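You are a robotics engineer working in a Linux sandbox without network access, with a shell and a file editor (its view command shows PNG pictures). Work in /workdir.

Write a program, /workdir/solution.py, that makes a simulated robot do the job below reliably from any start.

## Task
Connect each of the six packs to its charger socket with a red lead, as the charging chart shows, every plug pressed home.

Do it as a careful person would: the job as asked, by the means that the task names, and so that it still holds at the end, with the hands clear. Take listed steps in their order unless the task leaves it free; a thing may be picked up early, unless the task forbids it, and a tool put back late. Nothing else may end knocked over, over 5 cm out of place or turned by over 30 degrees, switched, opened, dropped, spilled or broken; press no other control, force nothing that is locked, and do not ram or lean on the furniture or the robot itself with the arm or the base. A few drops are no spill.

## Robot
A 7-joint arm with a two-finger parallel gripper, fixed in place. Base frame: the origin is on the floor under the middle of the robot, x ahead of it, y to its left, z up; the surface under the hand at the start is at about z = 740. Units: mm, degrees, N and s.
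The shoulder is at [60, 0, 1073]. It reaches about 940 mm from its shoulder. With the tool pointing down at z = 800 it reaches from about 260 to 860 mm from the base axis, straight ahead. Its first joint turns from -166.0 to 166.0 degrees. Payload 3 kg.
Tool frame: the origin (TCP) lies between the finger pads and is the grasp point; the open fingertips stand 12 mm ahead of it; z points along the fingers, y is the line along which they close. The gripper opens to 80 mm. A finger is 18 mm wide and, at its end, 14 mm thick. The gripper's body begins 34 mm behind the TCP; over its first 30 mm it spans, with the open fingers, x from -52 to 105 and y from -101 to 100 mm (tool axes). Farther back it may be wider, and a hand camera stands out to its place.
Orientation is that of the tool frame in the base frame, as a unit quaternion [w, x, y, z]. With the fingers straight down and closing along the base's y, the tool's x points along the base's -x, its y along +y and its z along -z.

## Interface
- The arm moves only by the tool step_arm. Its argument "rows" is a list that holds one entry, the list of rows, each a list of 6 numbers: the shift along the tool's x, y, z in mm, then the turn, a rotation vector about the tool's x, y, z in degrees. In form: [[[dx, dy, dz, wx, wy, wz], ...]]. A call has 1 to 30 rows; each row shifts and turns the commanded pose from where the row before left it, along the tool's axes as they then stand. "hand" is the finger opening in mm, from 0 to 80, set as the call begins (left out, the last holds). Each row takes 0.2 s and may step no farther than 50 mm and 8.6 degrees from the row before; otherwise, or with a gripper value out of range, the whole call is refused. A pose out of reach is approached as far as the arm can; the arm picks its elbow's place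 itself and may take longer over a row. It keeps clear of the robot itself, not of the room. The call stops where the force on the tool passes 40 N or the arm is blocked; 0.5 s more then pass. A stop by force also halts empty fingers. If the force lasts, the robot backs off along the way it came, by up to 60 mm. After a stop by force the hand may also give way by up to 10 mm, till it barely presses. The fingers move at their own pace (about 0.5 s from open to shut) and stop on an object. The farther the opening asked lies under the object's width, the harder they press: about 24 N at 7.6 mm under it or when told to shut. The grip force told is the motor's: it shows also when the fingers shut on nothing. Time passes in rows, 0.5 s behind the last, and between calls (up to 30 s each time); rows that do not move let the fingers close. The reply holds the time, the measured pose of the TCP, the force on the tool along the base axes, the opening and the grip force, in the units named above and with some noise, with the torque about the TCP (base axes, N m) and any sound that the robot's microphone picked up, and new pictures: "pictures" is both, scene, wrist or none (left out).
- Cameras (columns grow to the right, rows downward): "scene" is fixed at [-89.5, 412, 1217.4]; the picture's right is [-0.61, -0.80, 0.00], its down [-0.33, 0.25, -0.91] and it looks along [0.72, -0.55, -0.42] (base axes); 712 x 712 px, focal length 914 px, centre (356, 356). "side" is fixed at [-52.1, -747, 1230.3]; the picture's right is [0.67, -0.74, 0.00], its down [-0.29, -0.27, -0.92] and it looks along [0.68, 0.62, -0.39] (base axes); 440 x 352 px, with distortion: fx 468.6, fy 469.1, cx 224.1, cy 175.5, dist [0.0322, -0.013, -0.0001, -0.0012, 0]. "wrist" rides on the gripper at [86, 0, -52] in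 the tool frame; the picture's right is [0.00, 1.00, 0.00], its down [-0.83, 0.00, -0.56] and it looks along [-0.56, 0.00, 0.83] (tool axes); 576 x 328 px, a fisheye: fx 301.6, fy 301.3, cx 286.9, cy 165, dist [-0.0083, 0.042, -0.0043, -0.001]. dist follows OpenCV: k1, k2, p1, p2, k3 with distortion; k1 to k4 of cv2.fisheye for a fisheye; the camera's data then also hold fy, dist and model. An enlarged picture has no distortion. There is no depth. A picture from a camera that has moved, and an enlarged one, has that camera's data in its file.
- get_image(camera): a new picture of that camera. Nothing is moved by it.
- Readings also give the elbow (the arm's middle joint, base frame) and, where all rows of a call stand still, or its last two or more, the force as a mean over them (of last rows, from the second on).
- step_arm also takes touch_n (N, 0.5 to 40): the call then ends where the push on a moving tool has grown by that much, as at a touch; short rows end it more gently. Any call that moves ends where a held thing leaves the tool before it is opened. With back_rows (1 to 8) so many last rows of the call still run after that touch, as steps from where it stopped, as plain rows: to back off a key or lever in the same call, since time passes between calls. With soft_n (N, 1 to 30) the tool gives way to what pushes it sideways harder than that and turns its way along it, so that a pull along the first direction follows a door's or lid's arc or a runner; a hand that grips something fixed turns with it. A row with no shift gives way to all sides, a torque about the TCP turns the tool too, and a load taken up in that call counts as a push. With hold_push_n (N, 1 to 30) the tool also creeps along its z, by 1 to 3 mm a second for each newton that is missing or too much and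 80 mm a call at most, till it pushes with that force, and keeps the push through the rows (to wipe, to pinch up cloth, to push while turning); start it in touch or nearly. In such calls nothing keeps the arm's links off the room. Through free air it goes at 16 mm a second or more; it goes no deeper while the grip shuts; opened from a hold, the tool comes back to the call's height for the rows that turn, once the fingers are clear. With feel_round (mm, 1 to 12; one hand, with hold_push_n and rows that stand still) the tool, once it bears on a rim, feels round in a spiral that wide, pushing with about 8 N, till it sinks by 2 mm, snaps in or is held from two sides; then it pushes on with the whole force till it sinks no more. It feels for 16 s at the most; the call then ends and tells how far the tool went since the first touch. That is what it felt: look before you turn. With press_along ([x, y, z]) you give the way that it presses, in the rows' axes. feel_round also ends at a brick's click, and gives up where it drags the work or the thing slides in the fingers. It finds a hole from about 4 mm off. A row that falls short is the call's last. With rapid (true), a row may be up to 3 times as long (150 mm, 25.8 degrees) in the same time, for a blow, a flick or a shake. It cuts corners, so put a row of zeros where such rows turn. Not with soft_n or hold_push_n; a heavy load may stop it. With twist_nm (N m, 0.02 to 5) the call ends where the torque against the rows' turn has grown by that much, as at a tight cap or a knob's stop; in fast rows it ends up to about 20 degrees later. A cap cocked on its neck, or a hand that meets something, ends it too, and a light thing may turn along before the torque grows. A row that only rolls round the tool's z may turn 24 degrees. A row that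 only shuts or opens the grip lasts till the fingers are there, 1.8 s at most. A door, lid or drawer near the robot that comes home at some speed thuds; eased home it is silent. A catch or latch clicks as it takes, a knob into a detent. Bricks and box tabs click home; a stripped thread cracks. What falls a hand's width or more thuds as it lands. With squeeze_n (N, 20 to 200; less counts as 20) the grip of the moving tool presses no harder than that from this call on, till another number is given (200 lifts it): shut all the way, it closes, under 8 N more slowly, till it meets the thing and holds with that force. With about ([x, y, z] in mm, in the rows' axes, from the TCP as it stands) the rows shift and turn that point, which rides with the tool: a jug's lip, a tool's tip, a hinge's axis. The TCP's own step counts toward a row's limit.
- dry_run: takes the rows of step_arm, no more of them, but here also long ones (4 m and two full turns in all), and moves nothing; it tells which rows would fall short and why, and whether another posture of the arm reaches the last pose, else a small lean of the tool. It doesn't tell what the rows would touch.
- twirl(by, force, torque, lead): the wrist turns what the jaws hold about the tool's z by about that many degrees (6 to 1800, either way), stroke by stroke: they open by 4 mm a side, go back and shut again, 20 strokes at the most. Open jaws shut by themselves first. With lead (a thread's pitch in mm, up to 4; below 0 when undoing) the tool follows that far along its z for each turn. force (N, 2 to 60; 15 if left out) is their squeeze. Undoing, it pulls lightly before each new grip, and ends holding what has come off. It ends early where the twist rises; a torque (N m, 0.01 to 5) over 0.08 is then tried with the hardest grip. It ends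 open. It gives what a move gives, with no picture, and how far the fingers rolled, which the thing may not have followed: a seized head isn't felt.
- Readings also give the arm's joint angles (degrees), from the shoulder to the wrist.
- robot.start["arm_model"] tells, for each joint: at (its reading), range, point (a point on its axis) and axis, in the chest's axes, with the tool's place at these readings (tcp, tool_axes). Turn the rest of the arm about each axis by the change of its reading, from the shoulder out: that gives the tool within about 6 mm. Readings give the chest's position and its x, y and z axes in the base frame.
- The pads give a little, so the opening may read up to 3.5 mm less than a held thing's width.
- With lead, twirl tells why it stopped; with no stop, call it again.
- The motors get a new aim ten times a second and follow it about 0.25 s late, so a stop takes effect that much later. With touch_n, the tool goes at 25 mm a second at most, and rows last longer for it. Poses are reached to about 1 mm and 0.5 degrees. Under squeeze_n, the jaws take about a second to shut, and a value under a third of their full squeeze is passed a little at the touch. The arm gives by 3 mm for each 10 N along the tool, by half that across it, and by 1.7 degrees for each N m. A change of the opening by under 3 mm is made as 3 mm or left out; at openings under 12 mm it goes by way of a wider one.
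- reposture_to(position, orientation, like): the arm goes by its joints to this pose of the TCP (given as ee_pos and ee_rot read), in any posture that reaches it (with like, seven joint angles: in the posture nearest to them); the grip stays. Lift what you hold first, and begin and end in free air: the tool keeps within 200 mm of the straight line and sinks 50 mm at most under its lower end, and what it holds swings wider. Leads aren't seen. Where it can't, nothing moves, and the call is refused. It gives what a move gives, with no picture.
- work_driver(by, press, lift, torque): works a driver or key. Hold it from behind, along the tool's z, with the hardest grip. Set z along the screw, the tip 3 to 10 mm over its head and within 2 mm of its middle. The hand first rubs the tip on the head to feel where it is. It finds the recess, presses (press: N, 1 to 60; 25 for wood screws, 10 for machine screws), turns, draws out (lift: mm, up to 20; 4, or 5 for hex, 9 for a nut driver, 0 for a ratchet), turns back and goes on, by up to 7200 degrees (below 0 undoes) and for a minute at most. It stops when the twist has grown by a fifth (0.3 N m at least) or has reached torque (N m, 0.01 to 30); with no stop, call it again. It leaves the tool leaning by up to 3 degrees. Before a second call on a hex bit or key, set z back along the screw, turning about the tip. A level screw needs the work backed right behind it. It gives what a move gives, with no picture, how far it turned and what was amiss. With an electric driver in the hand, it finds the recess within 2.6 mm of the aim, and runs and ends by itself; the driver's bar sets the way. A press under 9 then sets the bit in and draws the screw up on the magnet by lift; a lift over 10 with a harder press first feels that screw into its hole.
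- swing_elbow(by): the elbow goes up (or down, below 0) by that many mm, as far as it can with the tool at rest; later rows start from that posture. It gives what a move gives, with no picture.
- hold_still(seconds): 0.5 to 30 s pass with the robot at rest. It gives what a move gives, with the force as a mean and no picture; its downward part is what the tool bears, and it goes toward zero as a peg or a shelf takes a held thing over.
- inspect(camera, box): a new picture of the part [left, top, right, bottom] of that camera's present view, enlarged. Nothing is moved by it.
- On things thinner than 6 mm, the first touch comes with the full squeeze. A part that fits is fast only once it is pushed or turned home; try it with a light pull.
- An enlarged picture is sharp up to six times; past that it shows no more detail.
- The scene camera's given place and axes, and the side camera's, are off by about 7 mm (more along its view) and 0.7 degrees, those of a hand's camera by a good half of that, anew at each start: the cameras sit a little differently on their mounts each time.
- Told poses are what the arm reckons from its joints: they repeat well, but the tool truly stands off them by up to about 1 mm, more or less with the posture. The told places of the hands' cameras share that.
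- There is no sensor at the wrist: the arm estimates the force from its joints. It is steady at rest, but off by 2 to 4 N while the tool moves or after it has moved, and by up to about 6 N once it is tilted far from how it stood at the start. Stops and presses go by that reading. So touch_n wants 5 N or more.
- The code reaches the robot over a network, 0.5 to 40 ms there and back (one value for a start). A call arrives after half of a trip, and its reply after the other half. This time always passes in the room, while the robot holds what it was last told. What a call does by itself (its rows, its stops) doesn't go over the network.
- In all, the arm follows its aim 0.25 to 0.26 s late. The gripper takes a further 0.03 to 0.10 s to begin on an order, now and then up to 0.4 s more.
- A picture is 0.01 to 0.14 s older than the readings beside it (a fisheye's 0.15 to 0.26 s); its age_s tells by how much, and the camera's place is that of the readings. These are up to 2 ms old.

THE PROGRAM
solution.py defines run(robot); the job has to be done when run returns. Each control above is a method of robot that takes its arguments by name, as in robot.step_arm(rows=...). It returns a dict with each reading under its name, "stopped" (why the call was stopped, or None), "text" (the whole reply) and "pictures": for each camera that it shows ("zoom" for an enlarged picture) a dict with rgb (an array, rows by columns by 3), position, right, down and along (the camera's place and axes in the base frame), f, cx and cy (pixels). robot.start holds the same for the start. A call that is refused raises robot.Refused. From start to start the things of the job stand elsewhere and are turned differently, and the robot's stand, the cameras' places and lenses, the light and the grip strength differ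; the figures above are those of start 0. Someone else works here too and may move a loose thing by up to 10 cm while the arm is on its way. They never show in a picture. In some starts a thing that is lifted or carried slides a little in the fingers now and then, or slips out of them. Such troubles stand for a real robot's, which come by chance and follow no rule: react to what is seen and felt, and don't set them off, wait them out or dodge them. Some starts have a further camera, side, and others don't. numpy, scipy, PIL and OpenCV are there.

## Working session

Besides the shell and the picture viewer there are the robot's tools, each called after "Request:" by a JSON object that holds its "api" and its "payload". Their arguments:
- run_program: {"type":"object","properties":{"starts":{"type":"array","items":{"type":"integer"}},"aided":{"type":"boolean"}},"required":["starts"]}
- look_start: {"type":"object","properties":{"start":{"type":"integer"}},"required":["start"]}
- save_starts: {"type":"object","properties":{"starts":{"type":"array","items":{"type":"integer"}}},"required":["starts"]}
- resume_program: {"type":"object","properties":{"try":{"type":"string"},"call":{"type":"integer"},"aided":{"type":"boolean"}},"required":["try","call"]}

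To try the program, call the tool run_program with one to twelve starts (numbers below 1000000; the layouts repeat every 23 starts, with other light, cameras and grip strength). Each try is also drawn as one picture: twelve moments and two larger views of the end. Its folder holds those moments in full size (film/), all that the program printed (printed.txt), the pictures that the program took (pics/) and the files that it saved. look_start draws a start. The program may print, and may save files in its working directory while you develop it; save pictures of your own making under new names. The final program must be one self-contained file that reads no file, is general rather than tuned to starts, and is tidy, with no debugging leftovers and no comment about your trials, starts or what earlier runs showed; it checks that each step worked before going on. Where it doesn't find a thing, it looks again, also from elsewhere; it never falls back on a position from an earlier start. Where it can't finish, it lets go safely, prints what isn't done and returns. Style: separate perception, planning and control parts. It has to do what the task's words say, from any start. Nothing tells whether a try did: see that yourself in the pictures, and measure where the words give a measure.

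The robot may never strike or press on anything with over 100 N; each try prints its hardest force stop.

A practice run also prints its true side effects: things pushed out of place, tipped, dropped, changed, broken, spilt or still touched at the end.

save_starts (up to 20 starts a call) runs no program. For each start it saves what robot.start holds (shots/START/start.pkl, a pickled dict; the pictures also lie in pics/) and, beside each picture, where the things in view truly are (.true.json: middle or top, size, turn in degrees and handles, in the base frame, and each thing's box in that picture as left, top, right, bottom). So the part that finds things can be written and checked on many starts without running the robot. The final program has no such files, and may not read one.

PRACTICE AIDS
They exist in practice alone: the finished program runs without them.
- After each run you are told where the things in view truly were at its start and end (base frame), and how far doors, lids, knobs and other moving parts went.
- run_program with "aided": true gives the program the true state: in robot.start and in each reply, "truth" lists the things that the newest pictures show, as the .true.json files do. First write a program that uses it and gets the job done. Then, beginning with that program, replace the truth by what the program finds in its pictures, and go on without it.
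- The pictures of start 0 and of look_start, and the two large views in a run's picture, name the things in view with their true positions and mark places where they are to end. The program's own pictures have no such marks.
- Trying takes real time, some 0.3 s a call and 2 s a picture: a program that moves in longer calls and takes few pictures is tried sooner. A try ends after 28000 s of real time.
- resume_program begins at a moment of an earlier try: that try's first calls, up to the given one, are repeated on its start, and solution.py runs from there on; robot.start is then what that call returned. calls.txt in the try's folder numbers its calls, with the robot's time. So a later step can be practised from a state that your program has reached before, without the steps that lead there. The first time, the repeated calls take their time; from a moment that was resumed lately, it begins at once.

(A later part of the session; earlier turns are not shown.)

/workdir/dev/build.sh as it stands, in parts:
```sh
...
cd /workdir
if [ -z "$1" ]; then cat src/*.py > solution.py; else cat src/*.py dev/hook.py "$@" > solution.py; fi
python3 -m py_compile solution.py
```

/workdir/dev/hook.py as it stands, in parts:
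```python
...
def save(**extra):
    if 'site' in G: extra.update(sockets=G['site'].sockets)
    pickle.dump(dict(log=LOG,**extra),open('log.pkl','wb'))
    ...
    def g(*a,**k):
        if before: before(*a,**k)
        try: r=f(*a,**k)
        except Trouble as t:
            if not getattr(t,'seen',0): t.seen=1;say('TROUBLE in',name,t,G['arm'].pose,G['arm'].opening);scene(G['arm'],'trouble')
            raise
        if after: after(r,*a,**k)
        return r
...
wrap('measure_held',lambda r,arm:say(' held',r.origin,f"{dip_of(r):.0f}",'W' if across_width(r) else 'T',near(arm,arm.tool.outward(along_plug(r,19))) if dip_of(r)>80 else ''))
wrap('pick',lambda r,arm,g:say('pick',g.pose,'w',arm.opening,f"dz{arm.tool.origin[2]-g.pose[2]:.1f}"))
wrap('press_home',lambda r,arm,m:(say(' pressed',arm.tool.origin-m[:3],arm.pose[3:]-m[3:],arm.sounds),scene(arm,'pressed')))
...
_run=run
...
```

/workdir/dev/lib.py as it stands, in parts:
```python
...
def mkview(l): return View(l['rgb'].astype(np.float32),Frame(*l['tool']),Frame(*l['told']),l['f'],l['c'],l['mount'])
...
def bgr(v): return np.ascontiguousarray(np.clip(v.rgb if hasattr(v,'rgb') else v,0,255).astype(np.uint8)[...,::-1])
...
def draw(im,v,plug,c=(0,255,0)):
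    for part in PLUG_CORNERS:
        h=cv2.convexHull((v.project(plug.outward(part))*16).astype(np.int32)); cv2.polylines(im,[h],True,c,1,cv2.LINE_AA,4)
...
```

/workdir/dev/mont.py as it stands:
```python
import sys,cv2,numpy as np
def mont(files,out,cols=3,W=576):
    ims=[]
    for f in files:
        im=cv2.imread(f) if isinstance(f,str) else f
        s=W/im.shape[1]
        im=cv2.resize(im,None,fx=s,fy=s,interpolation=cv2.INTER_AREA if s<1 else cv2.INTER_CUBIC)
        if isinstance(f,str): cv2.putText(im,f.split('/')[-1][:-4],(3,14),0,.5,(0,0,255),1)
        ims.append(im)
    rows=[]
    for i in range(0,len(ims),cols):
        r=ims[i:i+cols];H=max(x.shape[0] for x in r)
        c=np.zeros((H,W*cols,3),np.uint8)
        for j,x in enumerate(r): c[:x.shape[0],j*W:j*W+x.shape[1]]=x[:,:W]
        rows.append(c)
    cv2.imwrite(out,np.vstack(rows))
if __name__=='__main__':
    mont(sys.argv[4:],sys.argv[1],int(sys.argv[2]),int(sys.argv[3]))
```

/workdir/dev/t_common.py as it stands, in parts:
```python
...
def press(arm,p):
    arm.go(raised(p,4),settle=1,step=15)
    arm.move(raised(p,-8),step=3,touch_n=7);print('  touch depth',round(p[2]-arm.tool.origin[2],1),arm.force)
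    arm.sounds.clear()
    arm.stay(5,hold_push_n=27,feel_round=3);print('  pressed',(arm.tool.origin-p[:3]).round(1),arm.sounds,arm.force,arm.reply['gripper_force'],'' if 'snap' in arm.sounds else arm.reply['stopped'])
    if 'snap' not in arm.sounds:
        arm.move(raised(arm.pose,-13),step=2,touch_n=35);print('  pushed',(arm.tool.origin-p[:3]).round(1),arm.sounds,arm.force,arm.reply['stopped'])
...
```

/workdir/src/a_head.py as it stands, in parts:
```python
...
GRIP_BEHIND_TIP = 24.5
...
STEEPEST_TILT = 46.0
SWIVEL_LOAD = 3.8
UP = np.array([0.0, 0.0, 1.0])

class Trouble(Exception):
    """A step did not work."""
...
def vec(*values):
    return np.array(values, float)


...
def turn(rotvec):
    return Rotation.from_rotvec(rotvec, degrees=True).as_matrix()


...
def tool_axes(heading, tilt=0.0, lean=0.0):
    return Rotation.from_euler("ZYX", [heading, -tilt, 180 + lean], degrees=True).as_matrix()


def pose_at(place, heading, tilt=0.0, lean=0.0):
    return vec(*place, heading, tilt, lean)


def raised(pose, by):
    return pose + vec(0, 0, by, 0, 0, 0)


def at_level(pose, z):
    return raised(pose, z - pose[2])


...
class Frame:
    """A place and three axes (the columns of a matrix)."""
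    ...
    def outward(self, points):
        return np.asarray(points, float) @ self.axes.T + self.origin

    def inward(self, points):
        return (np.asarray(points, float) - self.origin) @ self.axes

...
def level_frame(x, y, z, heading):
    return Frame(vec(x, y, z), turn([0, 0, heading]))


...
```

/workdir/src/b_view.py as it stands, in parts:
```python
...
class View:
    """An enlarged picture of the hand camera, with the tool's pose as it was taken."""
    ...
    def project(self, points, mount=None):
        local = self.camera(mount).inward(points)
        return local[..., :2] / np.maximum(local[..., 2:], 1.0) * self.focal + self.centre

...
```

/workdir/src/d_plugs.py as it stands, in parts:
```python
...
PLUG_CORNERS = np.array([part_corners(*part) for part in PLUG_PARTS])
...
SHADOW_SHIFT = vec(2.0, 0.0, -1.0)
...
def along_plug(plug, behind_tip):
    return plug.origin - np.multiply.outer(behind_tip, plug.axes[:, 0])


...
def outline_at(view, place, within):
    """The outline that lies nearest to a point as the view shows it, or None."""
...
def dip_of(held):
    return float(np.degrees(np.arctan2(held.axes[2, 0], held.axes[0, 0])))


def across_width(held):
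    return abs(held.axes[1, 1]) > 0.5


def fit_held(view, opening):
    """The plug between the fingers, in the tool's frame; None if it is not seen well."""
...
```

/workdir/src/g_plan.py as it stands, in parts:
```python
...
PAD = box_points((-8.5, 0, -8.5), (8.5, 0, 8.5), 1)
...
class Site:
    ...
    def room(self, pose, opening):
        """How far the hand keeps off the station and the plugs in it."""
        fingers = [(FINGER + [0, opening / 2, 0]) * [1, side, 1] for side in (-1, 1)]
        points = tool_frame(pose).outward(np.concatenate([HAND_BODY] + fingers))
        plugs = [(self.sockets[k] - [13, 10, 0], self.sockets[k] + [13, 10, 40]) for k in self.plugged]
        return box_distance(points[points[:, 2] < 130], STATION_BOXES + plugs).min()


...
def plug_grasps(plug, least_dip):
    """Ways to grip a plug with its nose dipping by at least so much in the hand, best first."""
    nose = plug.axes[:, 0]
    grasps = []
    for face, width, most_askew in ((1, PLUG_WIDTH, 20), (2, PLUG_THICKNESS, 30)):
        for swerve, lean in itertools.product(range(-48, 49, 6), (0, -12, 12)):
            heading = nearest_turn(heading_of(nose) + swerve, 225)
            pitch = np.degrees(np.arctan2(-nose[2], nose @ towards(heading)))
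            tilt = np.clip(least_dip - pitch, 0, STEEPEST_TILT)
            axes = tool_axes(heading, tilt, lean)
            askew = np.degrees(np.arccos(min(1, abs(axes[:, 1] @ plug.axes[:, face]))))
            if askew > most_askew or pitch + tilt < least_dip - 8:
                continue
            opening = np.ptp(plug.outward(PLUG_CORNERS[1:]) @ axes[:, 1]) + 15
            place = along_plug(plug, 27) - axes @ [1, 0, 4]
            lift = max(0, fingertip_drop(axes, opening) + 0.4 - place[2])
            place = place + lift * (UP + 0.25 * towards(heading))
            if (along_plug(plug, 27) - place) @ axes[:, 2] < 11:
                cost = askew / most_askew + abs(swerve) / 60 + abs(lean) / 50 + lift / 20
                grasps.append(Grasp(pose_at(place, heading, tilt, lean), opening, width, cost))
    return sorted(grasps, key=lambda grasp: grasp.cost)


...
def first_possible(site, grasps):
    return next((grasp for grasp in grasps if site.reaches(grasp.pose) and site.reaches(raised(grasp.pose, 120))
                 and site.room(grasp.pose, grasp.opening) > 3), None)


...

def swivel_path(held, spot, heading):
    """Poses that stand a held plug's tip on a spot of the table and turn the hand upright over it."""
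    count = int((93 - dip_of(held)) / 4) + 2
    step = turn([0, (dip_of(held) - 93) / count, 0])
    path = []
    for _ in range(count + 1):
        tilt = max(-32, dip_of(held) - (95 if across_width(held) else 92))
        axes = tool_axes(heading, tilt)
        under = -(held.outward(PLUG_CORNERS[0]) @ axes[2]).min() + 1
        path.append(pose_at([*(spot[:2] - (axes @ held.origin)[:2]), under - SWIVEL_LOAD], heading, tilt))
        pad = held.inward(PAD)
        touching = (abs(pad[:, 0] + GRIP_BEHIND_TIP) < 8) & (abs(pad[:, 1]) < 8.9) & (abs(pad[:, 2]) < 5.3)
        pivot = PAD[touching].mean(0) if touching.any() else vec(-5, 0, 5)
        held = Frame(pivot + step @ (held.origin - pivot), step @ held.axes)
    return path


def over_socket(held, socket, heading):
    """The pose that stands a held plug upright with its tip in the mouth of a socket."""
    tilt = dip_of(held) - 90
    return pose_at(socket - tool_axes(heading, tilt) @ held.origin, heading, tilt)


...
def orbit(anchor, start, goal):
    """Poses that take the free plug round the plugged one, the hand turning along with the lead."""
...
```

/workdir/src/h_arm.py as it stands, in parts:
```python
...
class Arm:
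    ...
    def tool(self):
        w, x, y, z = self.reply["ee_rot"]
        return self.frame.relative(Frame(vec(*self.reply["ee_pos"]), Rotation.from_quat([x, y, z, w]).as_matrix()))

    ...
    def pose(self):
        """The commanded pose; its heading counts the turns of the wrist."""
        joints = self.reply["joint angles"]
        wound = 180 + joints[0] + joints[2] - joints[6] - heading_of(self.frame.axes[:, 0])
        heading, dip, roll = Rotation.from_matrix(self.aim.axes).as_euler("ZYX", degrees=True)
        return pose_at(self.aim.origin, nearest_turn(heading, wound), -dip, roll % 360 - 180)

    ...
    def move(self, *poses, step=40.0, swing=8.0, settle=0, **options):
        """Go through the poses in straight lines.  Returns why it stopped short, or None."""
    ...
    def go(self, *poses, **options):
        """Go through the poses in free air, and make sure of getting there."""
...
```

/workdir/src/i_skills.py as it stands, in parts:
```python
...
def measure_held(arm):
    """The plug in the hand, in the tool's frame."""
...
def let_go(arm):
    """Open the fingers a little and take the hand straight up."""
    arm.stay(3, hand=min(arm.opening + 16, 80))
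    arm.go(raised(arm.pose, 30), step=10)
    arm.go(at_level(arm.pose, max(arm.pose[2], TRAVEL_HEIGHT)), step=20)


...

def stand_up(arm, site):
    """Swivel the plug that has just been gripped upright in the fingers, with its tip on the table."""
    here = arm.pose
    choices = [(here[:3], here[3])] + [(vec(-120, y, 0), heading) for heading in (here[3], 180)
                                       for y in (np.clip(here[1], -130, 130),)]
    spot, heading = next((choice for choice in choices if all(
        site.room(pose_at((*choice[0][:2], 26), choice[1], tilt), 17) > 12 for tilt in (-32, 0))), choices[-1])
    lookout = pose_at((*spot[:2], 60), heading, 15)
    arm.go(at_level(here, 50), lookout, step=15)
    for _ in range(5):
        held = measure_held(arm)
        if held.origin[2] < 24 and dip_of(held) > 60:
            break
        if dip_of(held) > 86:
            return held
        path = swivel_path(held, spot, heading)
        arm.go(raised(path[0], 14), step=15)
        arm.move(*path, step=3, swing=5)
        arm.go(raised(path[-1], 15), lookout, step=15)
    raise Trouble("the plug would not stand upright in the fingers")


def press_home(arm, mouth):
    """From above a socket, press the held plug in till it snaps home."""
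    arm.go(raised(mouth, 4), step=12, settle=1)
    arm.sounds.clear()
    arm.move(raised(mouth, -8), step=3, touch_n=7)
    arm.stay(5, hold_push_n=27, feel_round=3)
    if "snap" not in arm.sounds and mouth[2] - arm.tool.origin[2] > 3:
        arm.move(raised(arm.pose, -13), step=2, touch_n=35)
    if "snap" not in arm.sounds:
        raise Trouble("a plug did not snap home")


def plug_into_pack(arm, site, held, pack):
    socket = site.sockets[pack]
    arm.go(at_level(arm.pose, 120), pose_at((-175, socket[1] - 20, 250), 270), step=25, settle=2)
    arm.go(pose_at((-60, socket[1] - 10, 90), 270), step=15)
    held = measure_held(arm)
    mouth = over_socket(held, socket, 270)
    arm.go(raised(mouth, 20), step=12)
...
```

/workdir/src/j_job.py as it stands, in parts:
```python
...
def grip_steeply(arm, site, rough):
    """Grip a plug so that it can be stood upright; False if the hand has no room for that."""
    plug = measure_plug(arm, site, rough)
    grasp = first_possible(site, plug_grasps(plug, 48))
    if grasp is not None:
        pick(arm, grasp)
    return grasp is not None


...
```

```bash
cd /workdir; python3 - <<'EOF'
import re
s=open('src/g_plan.py').read()
s=s.replace("place = along_plug(plug, 27) - axes @ [1, 0, 4]","place = along_plug(plug, 27) - axes @ ([-5, 0, 7.5] if least_dip > 30 else [1, 0, 4])")
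old=s[s.index('def swivel_path'):s.index('def over_socket')]
new='''def swivel_path(held, spot, heading, load):
    """Poses that stand a held plug's tip on a spot of the table and turn the hand upright over it."""
    count = int((93 - dip_of(held)) / 4) + 2
    step = turn([0, (dip_of(held) - 93) / count, 0])
    path = []
    for _ in range(count + 1):
        tilt = max(-30, dip_of(held) - 90)
        axes = tool_axes(heading, tilt)
        under = -(held.outward(PLUG_CORNERS[0]) @ axes[2]).min() + 1
        path.append(pose_at([*(spot[:2] - (axes @ held.origin)[:2]), under - load * GIVE], heading, tilt))
        pad = held.inward(PAD)
        touching = (abs(pad[:, 0] + GRIP_BEHIND_TIP) < 8) & (abs(pad[:, 1]) < 8.9) & (abs(pad[:, 2]) < 5.3)
        pivot = PAD[touching].mean(0) if touching.any() else vec(-5, 0, 5)
        held = Frame(pivot + step @ (held.origin - pivot), step @ held.axes)
    return path


'''
s=s.replace(old,new)
open('src/g_plan.py','w').write(s)
s=open('src/a_head.py').read()
s=s.replace("SWIVEL_LOAD = 3.8\n","GIVE = 0.35  # mm by which the arm gives for each newton\n")
open('src/a_head.py','w').write(s)

s=open('src/i_skills.py').read()
old=s[s.index('def stand_up'):]
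new='''def stand_up(arm, site):
    """Swivel the plug that has just been gripped upright in the fingers, with its tip on the table."""
    here = arm.pose
    spot = vec(min(here[0], -110), np.clip(here[1], -130, 150), 0)
    heading = next((heading for heading in (here[3], 180) if all(
        site.room(pose_at((*spot[:2], 26), heading, tilt), 17) > 12 for tilt in (-30, 0))), 180)
    lookout = pose_at((*spot[:2], 60), heading, 15)
    arm.go(at_level(here, 50), lookout, step=15)
    held, load = measure_held(arm), 12.0
    for _ in range(5):
        if dip_of(held) > 85 or held.origin[2] < 22:
            break
        path = swivel_path(held, spot, heading, load)
        arm.go(raised(path[0], 14), step=15)
        arm.move(*path, step=3, swing=5)
        arm.go(raised(path[-1], 15), lookout, step=15)
        before, held = held, measure_held(arm)
        if dip_of(held) - dip_of(before) < 0.5 * (90 - dip_of(before)):
            load += 3.5
    if dip_of(held) < 80 or held.origin[2] < 22:
        raise Trouble("the plug would not stand upright in the fingers")
    return held


def push_down(arm, force, unloaded):
    """Lower the tool till it bears so much more than unloaded.  Returns the height it has then."""
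    for _ in range(10):
        missing = force + unloaded - arm.force[2]
        if missing < 1.5 or arm.move(raised(arm.pose, -np.clip(missing * GIVE, 1, 4)), step=2):
            break
    return arm.tool.origin[2]


def press_home(arm, mouth):
    """From above a socket, find its mouth with the held plug and press the plug in till it snaps."""
    for dx, dy in ((0, 0), (0, 1.5), (0, -1.5), (1.2, 0), (-1.2, 0), (1.2, 1.5), (-1.2, -1.5), (1.2, -1.5), (-1.2, 1.5)):
        aim = mouth + vec(dx, dy, 0, 0, 0, 0)
        arm.go(raised(aim, 7), step=12)
        arm.go(raised(aim, 3), step=2, settle=1)
        off = (aim[:3] - arm.tool.origin) * [1, 1, 0]
        unloaded = arm.force[2]
        arm.sounds.clear()
        arm.move(raised(aim, -1) + vec(*off, 0, 0, 0) * (np.linalg.norm(off) > 0.5), step=2)
        touch = push_down(arm, 5, unloaded)
        sunk = touch - push_down(arm, 17, unloaded)
        print('   peck', dx, dy, off, f"touch {touch - mouth[2]:.1f} sunk {sunk:.1f}", arm.tool.origin - aim[:3], arm.sounds)
        if sunk > 1.7 or "snap" in arm.sounds:
            break
        arm.move(raised(arm.pose, 12), step=4)
    else:
        raise Trouble("the plug does not find its socket")
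    for force in (21, 26, 30):
        push_down(arm, force, unloaded)
        if "snap" in arm.sounds:
            arm.move(at_level(arm.pose, arm.tool.origin[2] - 1), step=4)
            return
    raise Trouble("a plug did not snap home")


def plug_into_pack(arm, site, held, pack):
    socket = site.sockets[pack]
    arm.go(at_level(arm.pose, 120), pose_at((-175, socket[1] - 20, 250), 270), step=25, settle=2)
    arm.go(pose_at((-60, socket[1] - 10, 90), 270), step=15)
    held = measure_held(arm)
    mouth = over_socket(held, socket, 270)
    arm.go(raised(mouth, 20), step=12)
    press_home(arm, mouth)
    site.plugged.add(pack)
    let_go(arm)


def plug_into_charger(arm, site, held, pack, socket):
    anchor, target = site.sockets[pack], site.sockets[socket]
    heading = (270 if target[1] < anchor[1] else 90) if across_width(held) else 360
    arm.go(*orbit(anchor, arm.pose, over_socket(held, target, heading)), step=12, swing=6)
    mouth = over_socket(measure_held(arm), target, heading)
    press_home(arm, mouth)
    site.plugged.add(socket)
    let_go(arm)
'''
s=s.replace(old,new)
open('src/i_skills.py','w').write(s)
s=open('src/j_job.py').read()
s=s.replace("grasp = first_possible(site, plug_grasps(plug, 48))\n    if grasp is not None:","grasp = first_possible(site, plug_grasps(plug, 56 if plug.axes[2, 0] < -0.3 else 48) + plug_grasps(plug, 48))\n    if grasp is not None:")
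open('src/j_job.py','w').write(s)
s=open('dev/hook.py').read()
s=s.replace("""f"dz{arm.tool.origin[2]-g.pose[2]:.1f}\"""","""f"dz{arm.tool.origin[2]-g.pose[2]:.1f}",arm.reply['gripper_force']""")
s=s.replace("""    try: _run(robot)
    finally: save()""","""    try: _run(robot)
    except Trouble as t: print('ENDED',t)
    finally: save()""")
open('dev/hook.py','w').write(s)
EOF
dev/build.sh dev/none.py
```

```text
(no output)
```

Request:
{"api": "run_program", "payload": {"starts": [0,20,4,13], "aided": true}}

```text
start 0: the program ran to its end; ended at 229 s after 180 calls; force stops 0; side effects: ch lead2 a is still touched; picture: runs/033_start0/film.png
truly, at the start (base frame, mm): charging lead middle [659.0, 33.0, 754.0]; yellow plug middle [756.0, 3.0, 745.0], turned -104.0 degrees; yellow plug middle [556.0, 52.0, 745.0], turned -104.0 degrees; charging lead middle [640.0, 85.0, 743.0]; yellow plug middle [741.0, 65.0, 745.0], turned -101.0 degrees; yellow plug middle [539.0, 105.0, 745.0], turned -101.0 degrees; charging lead middle [550.0, 155.0, 743.0]; yellow plug middle [652.0, 168.0, 745.0], turned -83.0 degrees; yellow plug middle [447.0, 143.0, 745.0], turned -83.0 degrees; charging lead middle [697.0, -328.0, 744.0]; yellow plug middle [799.0, -318.0, 745.0], turned -85.0 degrees; yellow plug middle [594.0, -335.0, 745.0], turned -85.0 degrees; charging lead middle [562.0, -371.0, 743.0]; yellow plug middle [660.0, -405.0, 745.0], turned -109.0 degrees; yellow plug middle [465.0, -336.0, 745.0], turned -109.0 degrees; charging lead middle [629.0, -461.0, 743.0]
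truly, at the end (base frame, mm): charging lead middle [659.0, 33.0, 754.0]; yellow plug middle [756.0, 3.0, 745.0], turned -104.0 degrees; yellow plug middle [556.0, 52.0, 745.0], turned -104.0 degrees; charging lead middle [640.0, 85.0, 743.0]; yellow plug middle [741.0, 65.0, 745.0], turned -101.0 degrees; yellow plug middle [539.0, 105.0, 745.0], turned -101.0 degrees; charging lead middle [581.0, -154.0, 833.0]; yellow plug middle [617.0, -216.0, 804.0], turned 180.0 degrees; yellow plug middle [519.0, -118.0, 784.0], turned 1.0 degrees; charging lead middle [697.0, -328.0, 744.0]; yellow plug middle [799.0, -318.0, 745.0], turned -85.0 degrees; yellow plug middle [594.0, -335.0, 745.0], turned -85.0 degrees; charging lead middle [562.0, -371.0, 743.0]; yellow plug middle [660.0, -405.0, 745.0], turned -109.0 degrees; yellow plug middle [465.0, -336.0, 745.0], turned -109.0 degrees; charging lead middle [629.0, -461.0, 743.0]
CAL= ([-3.695, 1.79, 5.791, -0.143, -0.055, 0.234], [519.04, -142.6, 740.0], -0.037, [0.9802, 0.9974, 1.0236]) [97.3 -0.  51. ]
43s pick [-64.4 287.   14.  187.2  12.    0. ] w 16.0 dz0.5 23.6
72s plug [-134.7 -118.1    5.7] h-91 p-1 r-1 err[0.3 0.4 0.7] tilt90
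80s pick [-134.5 -108.4   15.2  268.7   46.     0. ] w 16.3 dz0.1 24.3
82s  held [14.4 -0.7 25.8] 43 W 
91s  held [-5.8 -0.4 32.1] 85 W err[-0.1  0.   0.4] tilt18
97s  held [-8.4 -0.3 31.5] 91 W err[-0.3  0.7  0.7] tilt13
105s  held [-8.6 -0.3 31.7] 92 W err[0.1 0.5 0. ] tilt2
   peck 0 0 [ 0.4 -0.1 -0. ] touch -1.9 sunk 0.4 [ 0.1 -0.6 -2.3] []
   peck 0 1.5 [ 0.4  0.2 -0. ] touch -0.8 sunk 0.1 [ 0.  -0.3 -0.9] []
   peck 0 -1.5 [-0.3  0.  -0. ] touch -1.5 sunk 6.3 [ 0.2  0.5 -7.8] ['snap']
133s  pressed [ 0.2 -0.9 -7.8] [ 0. -0.  0.] ['snap']
137s PACK 3  p3:0.3/0
148s plug [-57.8 147.3  16.9] h124 p49 r163 err[-0.7 -0.2 -0.1] tilt42
156s pick [-59.  144.7  30.8 136.3   6.3 -12. ] w 16.3 dz-0.0 23.9
158s  held [11.  -0.3 28.7] 52 W 
166s  held [-3.7 -0.4 32.1] 82 W err[-0.3 -0.9  0.6] tilt21
173s  held [-5.8 -0.2 32.1] 87 W err[ 0.2 -0.6  0.5] tilt17
184s  held [-6.4 -0.4 32.4] 98 W err[ 0.1 -1.8 -0.3] tilt1
   peck 0 0 [ 0.  -0.5 -0. ] touch -1.8 sunk 0.6 [-0.1  0.2 -2.4] []
   peck 0 1.5 [ 0.6  0.1 -0. ] touch -1.5 sunk 0.4 [ 0.7 -0.6 -1.9] []
   peck 0 -1.5 [ 0.4 -0.5 -0. ] touch -1.4 sunk 0.1 [ 0.7  0.  -1.5] []
   peck 1.2 0 [-0.3 -0.1 -0. ] touch -1.6 sunk 0.2 [-0.   0.4 -1.8] []
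   peck -1.2 0 [-0.1 -0.2 -0. ] touch -1.3 sunk 2.5 [ 1.1  0.4 -3.8] []
229s TROUBLE in press_home a plug did not snap home [ 95.6 -77.3  63.8 270.    7.7  -0. ] 16.0
ENDED a plug did not snap home

start 20: the program ran to its end; ended at 334 s after 249 calls; force stops 0; side effects: none; picture: runs/033_start20/film.png
truly, at the start (base frame, mm): charging lead middle [703.0, 227.0, 743.0]; yellow plug middle [802.0, 255.0, 745.0], turned -74.0 degrees; yellow plug middle [604.0, 198.0, 745.0], turned -74.0 degrees; charging lead middle [569.0, 234.0, 743.0]; yellow plug middle [665.0, 270.0, 745.0], turned -70.0 degrees; yellow plug middle [472.0, 198.0, 745.0], turned -70.0 degrees; charging lead middle [626.0, 335.0, 743.0]; yellow plug middle [725.0, 365.0, 745.0], turned -73.0 degrees; yellow plug middle [528.0, 306.0, 745.0], turned -73.0 degrees; charging lead middle [637.0, -166.0, 743.0]; yellow plug middle [730.0, -129.0, 745.0], turned -76.0 degrees; yellow plug middle [530.0, -179.0, 745.0], turned -76.0 degrees; charging lead middle [608.0, -223.0, 743.0]; yellow plug middle [710.0, -215.0, 745.0], turned -85.0 degrees; yellow plug middle [505.0, -231.0, 745.0], turned -85.0 degrees; charging lead middle [625.0, -307.0, 743.0]
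truly, at the end (base frame, mm): charging lead middle [703.0, 227.0, 743.0]; yellow plug middle [802.0, 255.0, 745.0], turned -74.0 degrees; yellow plug middle [604.0, 198.0, 745.0], turned -74.0 degrees; charging lead middle [582.0, -7.0, 833.0]; yellow plug middle [616.0, -67.0, 802.0], turned -180.0 degrees; yellow plug middle [519.0, 32.0, 784.0], turned 1.0 degrees; charging lead middle [626.0, 335.0, 743.0]; yellow plug middle [725.0, 365.0, 745.0], turned -73.0 degrees; yellow plug middle [528.0, 306.0, 745.0], turned -73.0 degrees; charging lead middle [637.0, -166.0, 743.0]; yellow plug middle [730.0, -129.0, 745.0], turned -76.0 degrees; yellow plug middle [530.0, -179.0, 745.0], turned -76.0 degrees; charging lead middle [504.0, 44.0, 816.0]; yellow plug middle [479.0, 114.0, 757.0], turned 20.0 degrees; yellow plug middle [519.0, -18.0, 784.0], turned 0.0 degrees; charging lead middle [625.0, -307.0, 743.0]
CAL= ([-5.94, 0.696, 0.54, 0.013, -0.318, 0.206], [519.16, 6.91, 740.41], -0.063, [0.9964, 0.9975, 1.0056]) [97.3  0.  51. ]
42s pick [-39.8 193.8  14.  194.4  12.    0. ] w 16.0 dz0.4 44.5
70s plug [-135.1 -118.1    5.3] h-91 p-1 r0 err[-0.  -0.   0.7] tilt90
78s pick [-135.  -108.5   15.2  269.4   46.     0. ] w 16.0 dz0.2 45.2
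81s  held [14.1 -0.2 26. ] 40 W 
90s  held [-8.  -0.1 32.8] 89 W err[0.3 0.3 0.5] tilt15
98s  held [-8.5 -0.2 32.6] 89 W err[-0.1 -0.4  0.7] tilt0
   peck 0 0 [ 0.7 -0.2 -0. ] touch -1.8 sunk 0.4 [ 0.3 -0.4 -2.2] []
   peck 0 1.5 [-0.2 -0.4 -0. ] touch -0.9 sunk 0.0 [ 0.3  0.2 -0.9] []
   peck 0 -1.5 [ 0.6  0.4 -0. ] touch -1.9 sunk 0.5 [ 0.2  0.2 -2.4] []
   peck 1.2 0 [ 0.7  0.  -0. ] touch -1.0 sunk 0.2 [-0.3  0.1 -1.2] []
   peck -1.2 0 [ 0.6 -0.3 -0. ] touch -2.0 sunk 6.1 [ 1.3 -0.9 -8.1] ['snap']
138s  pressed [ 0.  -0.8 -8.1] [-0.  0. -0.] ['snap']
142s PACK 3  p3:-0.1/1
152s plug [-51.1 148.4  17.1] h120 p51 r160 err[0.2 0.4 0.6] tilt40
160s pick [-53.  145.9  31.  137.7   4.  -12. ] w 16.0 dz-0.1 45.3
162s  held [13.1  0.3 26.6] 40 W 
171s  held [-1.1  0.1 31.9] 81 W err[-0.3  0.8  1. ] tilt24
177s  held [-4.4 -0.2 32.1] 86 W err[-0.3  0.6  0.2] tilt19
189s  held [-3.5 -0.1 31.1] 87 W err[-0.1 -1.2  1.9] tilt0
   peck 0 0 [ 0.7  0.  -0. ] touch -0.6 sunk 0.3 [ 0.5 -0.5 -0.9] []
   peck 0 1.5 [ 0.4 -0.6 -0. ] touch 0.3 sunk 0.1 [ 0.2 -0.6  0.2] []
   peck 0 -1.5 [ 0.6 -0.8 -0. ] touch -0.0 sunk 0.0 [ 0.4 -0.6 -0. ] []
   peck 1.2 0 [ 0.5 -0.4 -0. ] touch 0.3 sunk 0.0 [ 0.8 -0.2  0.3] []
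   peck -1.2 0 [ 0.7 -0.1 -0. ] touch -0.7 sunk 2.6 [ 1.3  0.3 -3.3] []
227s  pressed [ 0.1  0.4 -6.6] [ 0. -0.  0.] ['snap']
231s CHARGER 5  p3:-0.1/1 c5:-0.2/4 ['snap']
248s pick [  -5.7 -237.4   14.   185.    12.     0. ] w 16.0 dz0.1 44.5
278s plug [-135.2 -117.8    5.1] h-90 p-1 r-1 err[-0.2  0.3  0.5] tilt90
286s pick [-135.3 -108.2   15.2  270.3   46.     0. ] w 16.0 dz0.1 44.9
289s  held [14.2  0.4 25.7] 40 W 
298s  held [-6.4  0.1 32.6] 86 W err[0.4 0.4 1. ] tilt18
306s  held [-6.1 -0.  32.4] 86 W err[-0.3  0.4  0.1] tilt3
   peck 0 0 [ 0.2 -0.5 -0. ] touch -1.1 sunk 6.9 [ 0.4 -0.5 -8. ] ['snap']
318s  pressed [ 0.4 -0.4 -8. ] [0. 0. 0.] ['snap']
323s PACK 4  p3:-0.1/1 p4:-0.1/0 c5:-0.2/4
334s plug [-40.4 107.8  17.4] h111 p56 r-175 err[-0.1  0.8  0.8] tilt35
334s TROUBLE in take_free_end no room for the free end [-47.3 177.4 190.3  95.7   0.    0. ] 80.2
ENDED no room for the free end

start 4: the program ran to its end; ended at 252 s after 194 calls; force stops 0; side effects: ch lead1 a is still touched; picture: runs/033_start4/film.png
truly, at the start (base frame, mm): charging lead middle [650.0, 91.0, 743.0]; yellow plug middle [747.0, 75.0, 745.0], turned -93.0 degrees; yellow plug middle [542.0, 85.0, 745.0], turned -93.0 degrees; charging lead middle [674.0, 141.0, 743.0]; yellow plug middle [776.0, 135.0, 745.0], turned -93.0 degrees; yellow plug middle [571.0, 147.0, 745.0], turned -93.0 degrees; charging lead middle [692.0, 180.0, 743.0]; yellow plug middle [795.0, 172.0, 745.0], turned -94.0 degrees; yellow plug middle [589.0, 188.0, 745.0], turned -94.0 degrees; charging lead middle [632.0, -296.0, 745.0]; yellow plug middle [736.0, -313.0, 746.0], turned -102.0 degrees; yellow plug middle [530.0, -289.0, 745.0], turned -93.0 degrees; charging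 lead middle [674.0, -307.0, 744.0]; yellow plug middle [770.0, -337.0, 745.0], turned -104.0 degrees; yellow plug middle [579.0, -268.0, 750.0], turned -113.0 degrees; charging lead middle [651.0, -408.0, 743.0]
truly, at the end (base frame, mm): charging lead middle [650.0, 91.0, 743.0]; yellow plug middle [747.0, 75.0, 745.0], turned -93.0 degrees; yellow plug middle [542.0, 85.0, 745.0], turned -93.0 degrees; charging lead middle [631.0, -108.0, 839.0]; yellow plug middle [665.0, -164.0, 813.0], turned -180.0 degrees; yellow plug middle [569.0, -68.0, 784.0], turned 1.0 degrees; charging lead middle [692.0, 180.0, 743.0]; yellow plug middle [795.0, 172.0, 745.0], turned -94.0 degrees; yellow plug middle [589.0, 188.0, 745.0], turned -94.0 degrees; charging lead middle [632.0, -296.0, 745.0]; yellow plug middle [736.0, -313.0, 746.0], turned -102.0 degrees; yellow plug middle [530.0, -289.0, 745.0], turned -93.0 degrees; charging lead middle [674.0, -307.0, 744.0]; yellow plug middle [770.0, -337.0, 745.0], turned -104.0 degrees; yellow plug middle [579.0, -268.0, 750.0], turned -113.0 degrees; charging lead middle [651.0, -408.0, 743.0]
CAL= ([-0.604, 3.158, -4.208, 0.688, -0.019, -0.168], [568.52, -93.3, 740.02], 0.03, [0.9961, 0.9904, 1.0141]) [97.3  0.1 50.9]
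43s pick [ 10.2 238.9  14.  178.1  12.    0. ] w 16.1 dz0.3 26.8
72s plug [-135.6 -117.8    5.9] h-91 p-1 r-2 err[-1.  -0.1  0.9] tilt90
80s pick [-135.3 -108.    15.2  268.7   46.     0. ] w 16.1 dz0.1 26.7
83s  held [13.3  1.  27. ] 46 W 
91s  held [ 0.4  0.7 33.5] 77 W 
98s  held [-0.7  0.7 34.1] 78 W 
104s  held [-3.1  0.7 32.5] 80 W 
110s  held [-8.4  0.5 32.6] 90 W err[-1.   0.4 -0.3] tilt14
118s  held [-8.3  0.6 31.7] 90 W err[-0.4  0.3  0.7] tilt1
   peck 0 0 [-0.1 -0.  -0. ] touch -1.4 sunk 0.4 [ 0.5 -0.1 -1.8] []
   peck 0 1.5 [-0.5  0.2 -0. ] touch -1.3 sunk 6.3 [ 0.2 -0.5 -7.6] ['snap']
137s  pressed [ 0.1  1.1 -7.7] [ 0.  0. -0.] ['snap']
142s PACK 3  p3:0.3/1
153s plug [-60.8 147.1  16.9] h127 p49 r162 err[-0.4 -0.2 -0. ] tilt42
161s pick [-61.9 144.5  30.8 138.7   6.1 -12. ] w 16.1 dz-0.1 26.9
164s  held [11.2 -0.2 29.5] 51 W 
172s  held [-5.4 -0.  33.5] 85 W err[ 0.5  0.2 -0.8] tilt19
183s  held [-3.7  0.5 31.7] 86 W err[-0.3 -2.1  1.3] tilt1
   peck 0 0 [ 0.  -0.1 -0. ] touch 0.4 sunk 0.7 [ 0.6 -0.9 -0.3] []
   peck 0 1.5 [ 0.2 -0.1 -0. ] touch -0.0 sunk 0.1 [ 0.1 -0.9 -0.1] []
   peck 0 -1.5 [ 0.3 -0.  -0. ] touch -0.4 sunk 0.4 [-0.  -1.2 -0.8] []
   peck 1.2 0 [ 0.3  0.3 -0. ] touch -0.7 sunk 0.1 [ 0.1 -0.3 -0.8] []
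   peck -1.2 0 [ 0.5 -0.2 -0. ] touch -0.5 sunk 0.4 [ 0.7 -1.2 -0.9] []
   peck 1.2 1.5 [-0.1  0.4 -0. ] touch -0.6 sunk 0.1 [-0.  -0.7 -0.7] []
   peck -1.2 -1.5 [ 0.4 -0.2 -0. ] touch -0.5 sunk 0.4 [ 0.2 -0.3 -0.9] []
   peck 1.2 -1.5 [-0.1 -0.1 -0. ] touch -0.8 sunk 0.1 [ 0.3 -0.1 -0.9] []
   peck -1.2 1.5 [ 0.1 -0.  -0. ] touch -0.9 sunk 0.1 [-0.3 -0.2 -1. ] []
252s TROUBLE in press_home the plug does not find its socket [ 96.6 -79.4  85.2 270.   -4.   -0. ] 16.0
ENDED the plug does not find its socket

start 13: the program ran to its end; ended at 397 s after 320 calls; force stops 0; side effects: ch lead3 b is still touched; ch lead0 is still touched; ch lead3 is still touched; picture: runs/033_start13/film.png
truly, at the start (base frame, mm): charging lead middle [330.0, 555.0, 743.0]; yellow plug middle [401.0, 630.0, 745.0], turned -44.0 degrees; yellow plug middle [260.0, 481.0, 745.0], turned -44.0 degrees; charging lead middle [327.0, 681.0, 757.0]; yellow plug middle [426.0, 711.0, 745.0], turned -71.0 degrees; yellow plug middle [228.0, 648.0, 746.0], turned -73.0 degrees; charging lead middle [252.0, 650.0, 743.0]; yellow plug middle [340.0, 704.0, 745.0], turned -58.0 degrees; yellow plug middle [164.0, 596.0, 745.0], turned -58.0 degrees; charging lead middle [615.0, 233.0, 745.0]; yellow plug middle [673.0, 319.0, 746.0], turned -33.0 degrees; yellow plug middle [555.0, 149.0, 745.0], turned -37.0 degrees; charging lead middle [665.0, 260.0, 745.0]; yellow plug middle [734.0, 339.0, 745.0], turned -44.0 degrees; yellow plug middle [603.0, 178.0, 746.0], turned -36.0 degrees; charging lead middle [748.0, 242.0, 743.0]
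truly, at the end (base frame, mm): charging lead middle [489.0, 407.0, 826.0]; yellow plug middle [554.0, 388.0, 802.0], turned -134.0 degrees; yellow plug middle [415.0, 390.0, 784.0], turned 46.0 degrees; charging lead middle [327.0, 681.0, 757.0]; yellow plug middle [426.0, 711.0, 745.0], turned -71.0 degrees; yellow plug middle [228.0, 648.0, 746.0], turned -73.0 degrees; charging lead middle [252.0, 650.0, 743.0]; yellow plug middle [340.0, 704.0, 745.0], turned -58.0 degrees; yellow plug middle [164.0, 596.0, 745.0], turned -58.0 degrees; charging lead middle [392.0, 402.0, 813.0]; yellow plug middle [323.0, 440.0, 757.0], turned 58.0 degrees; yellow plug middle [448.0, 357.0, 787.0], turned 45.0 degrees; charging lead middle [372.0, 179.0, 745.0]; yellow plug middle [423.0, 86.0, 745.0], turned 31.0 degrees; yellow plug middle [325.0, 273.0, 745.0], turned 27.0 degrees; charging lead middle [748.0, 242.0, 743.0]
 err[ 0.4  1.5 -1. ] tilt14
105s  held [-8.5  0.3 33.4] 91 W err[-0.4  1.  -0.4] tilt1
   peck 0 0 [-0.1 -0.6 -0. ] touch -2.0 sunk 0.0 [ 0.3  0.1 -2. ] []
   peck 0 1.5 [-0.1 -0.4 -0. ] touch -1.8 sunk 0.1 [ 0.8 -0.5 -1.9] []
   peck 0 -1.5 [-0.5  0.1 -0. ] touch -1.2 sunk 0.0 [ 0.5 -0.1 -1.2] []
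   peck 1.2 0 [-0.6 -0.1 -0. ] touch -1.4 sunk 0.2 [-0.2 -0.2 -1.6] []
   peck -1.2 0 [-0.5 -0.3 -0. ] touch -2.4 sunk 5.8 [ 1.   0.4 -8.2] ['snap']
149s  pressed [-0.2  0.5 -8.2] [ 0. -0. -0.] ['snap']
153s PACK 3  p3:-0.2/0
163s plug [-53.  151.7  17.4] h121 p50 r160 err[0.1 1.4 0.8] tilt41
170s pick [-54.7 148.9  31.2 139.1   4.9 -12. ] w 16.2 dz0.7 34.8
173s  held [11.2  0.2 30.2] 52 W 
182s  held [11.2  0.2 30.1] 50 W 
190s  held [-3.9 -0.2 34. ] 83 W err[0.2 0.2 0.2] tilt20
196s  held [-6.7  0.1 34. ] 88 W err[0.1 0.4 0.3] tilt16
207s  held [-5.6  0.5 32.8] 90 W err[-0.3 -1.3  2.6] tilt2
   peck 0 0 [-0.3 -0.5 -0. ] touch -0.6 sunk 0.2 [ 0.4 -0.4 -0.8] []
   peck 0 1.5 [-0.2 -0.2 -0. ] touch 0.7 sunk 0.0 [ 0.2 -0.1  0.7] []
   peck 0 -1.5 [-0.3  0.2 -0. ] touch 0.2 sunk 0.8 [ 0.7  0.  -0.6] []
   peck 1.2 0 [-0.1 -0.3 -0. ] touch 0.3 sunk 0.1 [ 0.3 -0.4  0.2] []
   peck -1.2 0 [ 0.3 -0.1 -0. ] touch 0.0 sunk 3.2 [ 1.5 -0.4 -3.2] []
245s  pressed [ 0.3 -0.4 -6.4] [ 0. -0. -0.] ['snap']
248s CHARGER 5  p3:-0.2/0 c5:-0.3/2 ['snap']
265s pick [ -64.1 -243.5   14.   188.    12.     0. ] w 16.0 dz1.7 34.1
297s plug [-136.5 -117.     6.7] h-90 p7 r-6 err[-0.7 -0.8  0.2] tilt82
305s pick [-136.5 -107.9   16.6  270.2   41.1    0. ] w 16.0 dz3.5 34.1
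308s  held [12.4  0.3 29.8] 44 W 
316s  held [-9.9  0.5 34.9] 92 W err[-0.3  0.   0.1] tilt13
323s  held [-12.5   0.5  35.8] 105 W err[-0.2 -1.3 -1.2] tilt2
   peck 0 0 [-0.1  0.1 -0. ] touch -2.9 sunk 0.1 [ 0.6 -0.2 -3. ] []
   peck 0 1.5 [ 0.   0.5 -0. ] touch -3.1 sunk 0.0 [ 0.3  0.1 -3.1] []
   peck 0 -1.5 [-0.2  0.2 -0. ] touch -2.5 sunk 0.1 [ 0.7  0.3 -2.6] []
   peck 1.2 0 [-0.2  0.4 -0. ] touch -2.4 sunk 0.2 [-0.  -0.4 -2.6] []
   peck -1.2 0 [ 0.   0.2 -0. ] touch -2.8 sunk 0.1 [ 0.4 -0.1 -2.9] []
   peck 1.2 1.5 [-0.2  0.6 -0. ] touch -2.3 sunk 0.1 [ 0.3  0.2 -2.4] []
   peck -1.2 -1.5 [-0.2  0.6 -0. ] touch -2.8 sunk 0.1 [ 0.3  0.5 -2.9] []
   peck 1.2 -1.5 [-0.4  0.4 -0. ] touch -2.6 sunk 0.2 [-0.1  0.4 -2.8] []
   peck -1.2 1.5 [-0.3  0.4 -0. ] touch -3.0 sunk 2.0 [ 1.1 -0.4 -5. ] []
397s TROUBLE in press_home a plug did not snap home [ -0.7 -26.5  51.9 270.   14.7   0. ] 16.0
ENDED a plug did not snap home
```

```bash
cd /workdir
cat > /tmp/a.py <<'EOF'
exec(open('/workdir/dev/lib.py').read())
ims=[]
for run,ts in (('033_start0',(105,184)),('033_start4',(118,183)),('033_start13',(316,323))):
    for l in load(run)['log']:
        if l['tag']=='measure_held' and any(abs(l['t']-t)<1 for t in ts):
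            v=mkview(l);h=fit_held(v,l['opening']);im=bgr(v)
            v0=View(v.rgb,level_frame(0,0,0,0),v.told,v.focal,v.centre,v.mount)
            print(im.shape,v.focal,h.origin,dip_of(h),v0.project(h.origin))
            ims.append(im[100:620,190:570] if im.shape[0]>600 else im)
mont(ims,'/workdir/v/a.png',3,420)
EOF
python3 /tmp/a.py
```

```text
(576, 576, 3) 1089.8 [-8.59 -0.3  31.66] 91.84900127357805 [273.38 205.65]
(576, 576, 3) 1089.8 [-6.13 -0.49 32.28] 95.72910609925125 [272.09 183.56]
(576, 576, 3) 1089.8 [-8.21  0.62 31.64] 89.28467561820028 [269.56 150.44]
(576, 576, 3) 1089.8 [-3.77  0.47 31.71] 86.29996042195118 [269.52 121.76]
(576, 576, 3) 1089.8 [-9.83  0.49 34.78] 91.7610214715164 [281.81 214.33]
(576, 576, 3) 1089.8 [-12.54   0.51  35.82] 104.50580565050522 [281.67 218.91]
```

View /workdir/v/a.png

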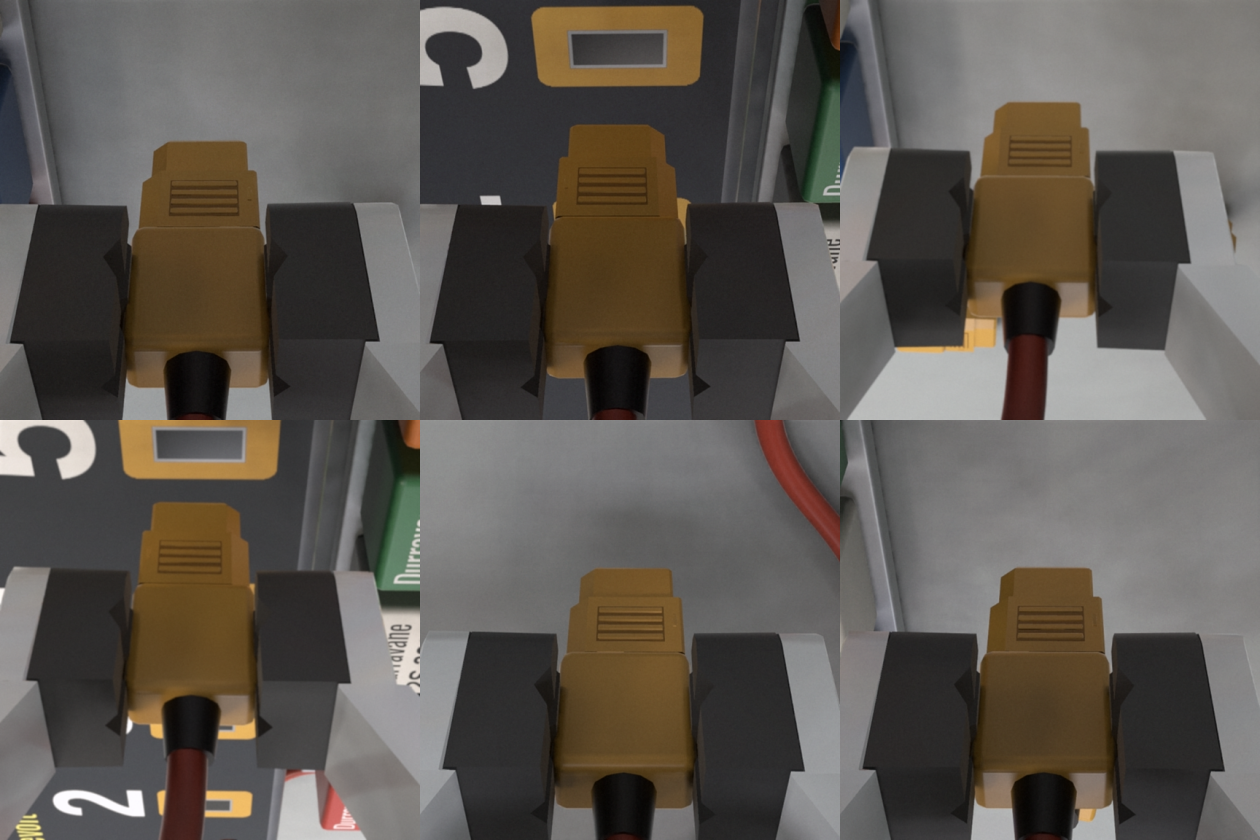

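```bash
cd /workdir; cat > /tmp/a.py <<'EOF'
exec(open('/workdir/dev/lib.py').read())
ims=[]
for run,ts in (('033_start0',(184,)),('033_start13',(316,323))):
    for l in load(run)['log']:
        if l['tag']=='measure_held' and any(abs(l['t']-t)<1 for t in ts):
            v=mkview(l);h=fit_held(v,l['opening']);im=bgr(v)
            v0=View(v.rgb,level_frame(0,0,0,0),v.told,v.focal,v.centre,v.mount)
            o=outline_at(v0,vec(0,0,13),25)
            im=cv2.convertScaleAbs(im,alpha=1.6)
            h=Frame(h.origin-SHADOW_SHIFT,h.axes)
            draw(im,v0,h)
            for p,hid in zip(o.pixels,o.hidden): cv2.circle(im,tuple((p*16).astype(int).tolist()),24,(255,0,255) if hid else (255,255,0),-1,cv2.LINE_AA,4)
            ims.append(im[150:576,140:420])
mont(ims,'/workdir/v/a.png',3,460)
EOF
python3 /tmp/a.py
```

```text
(no output)
```

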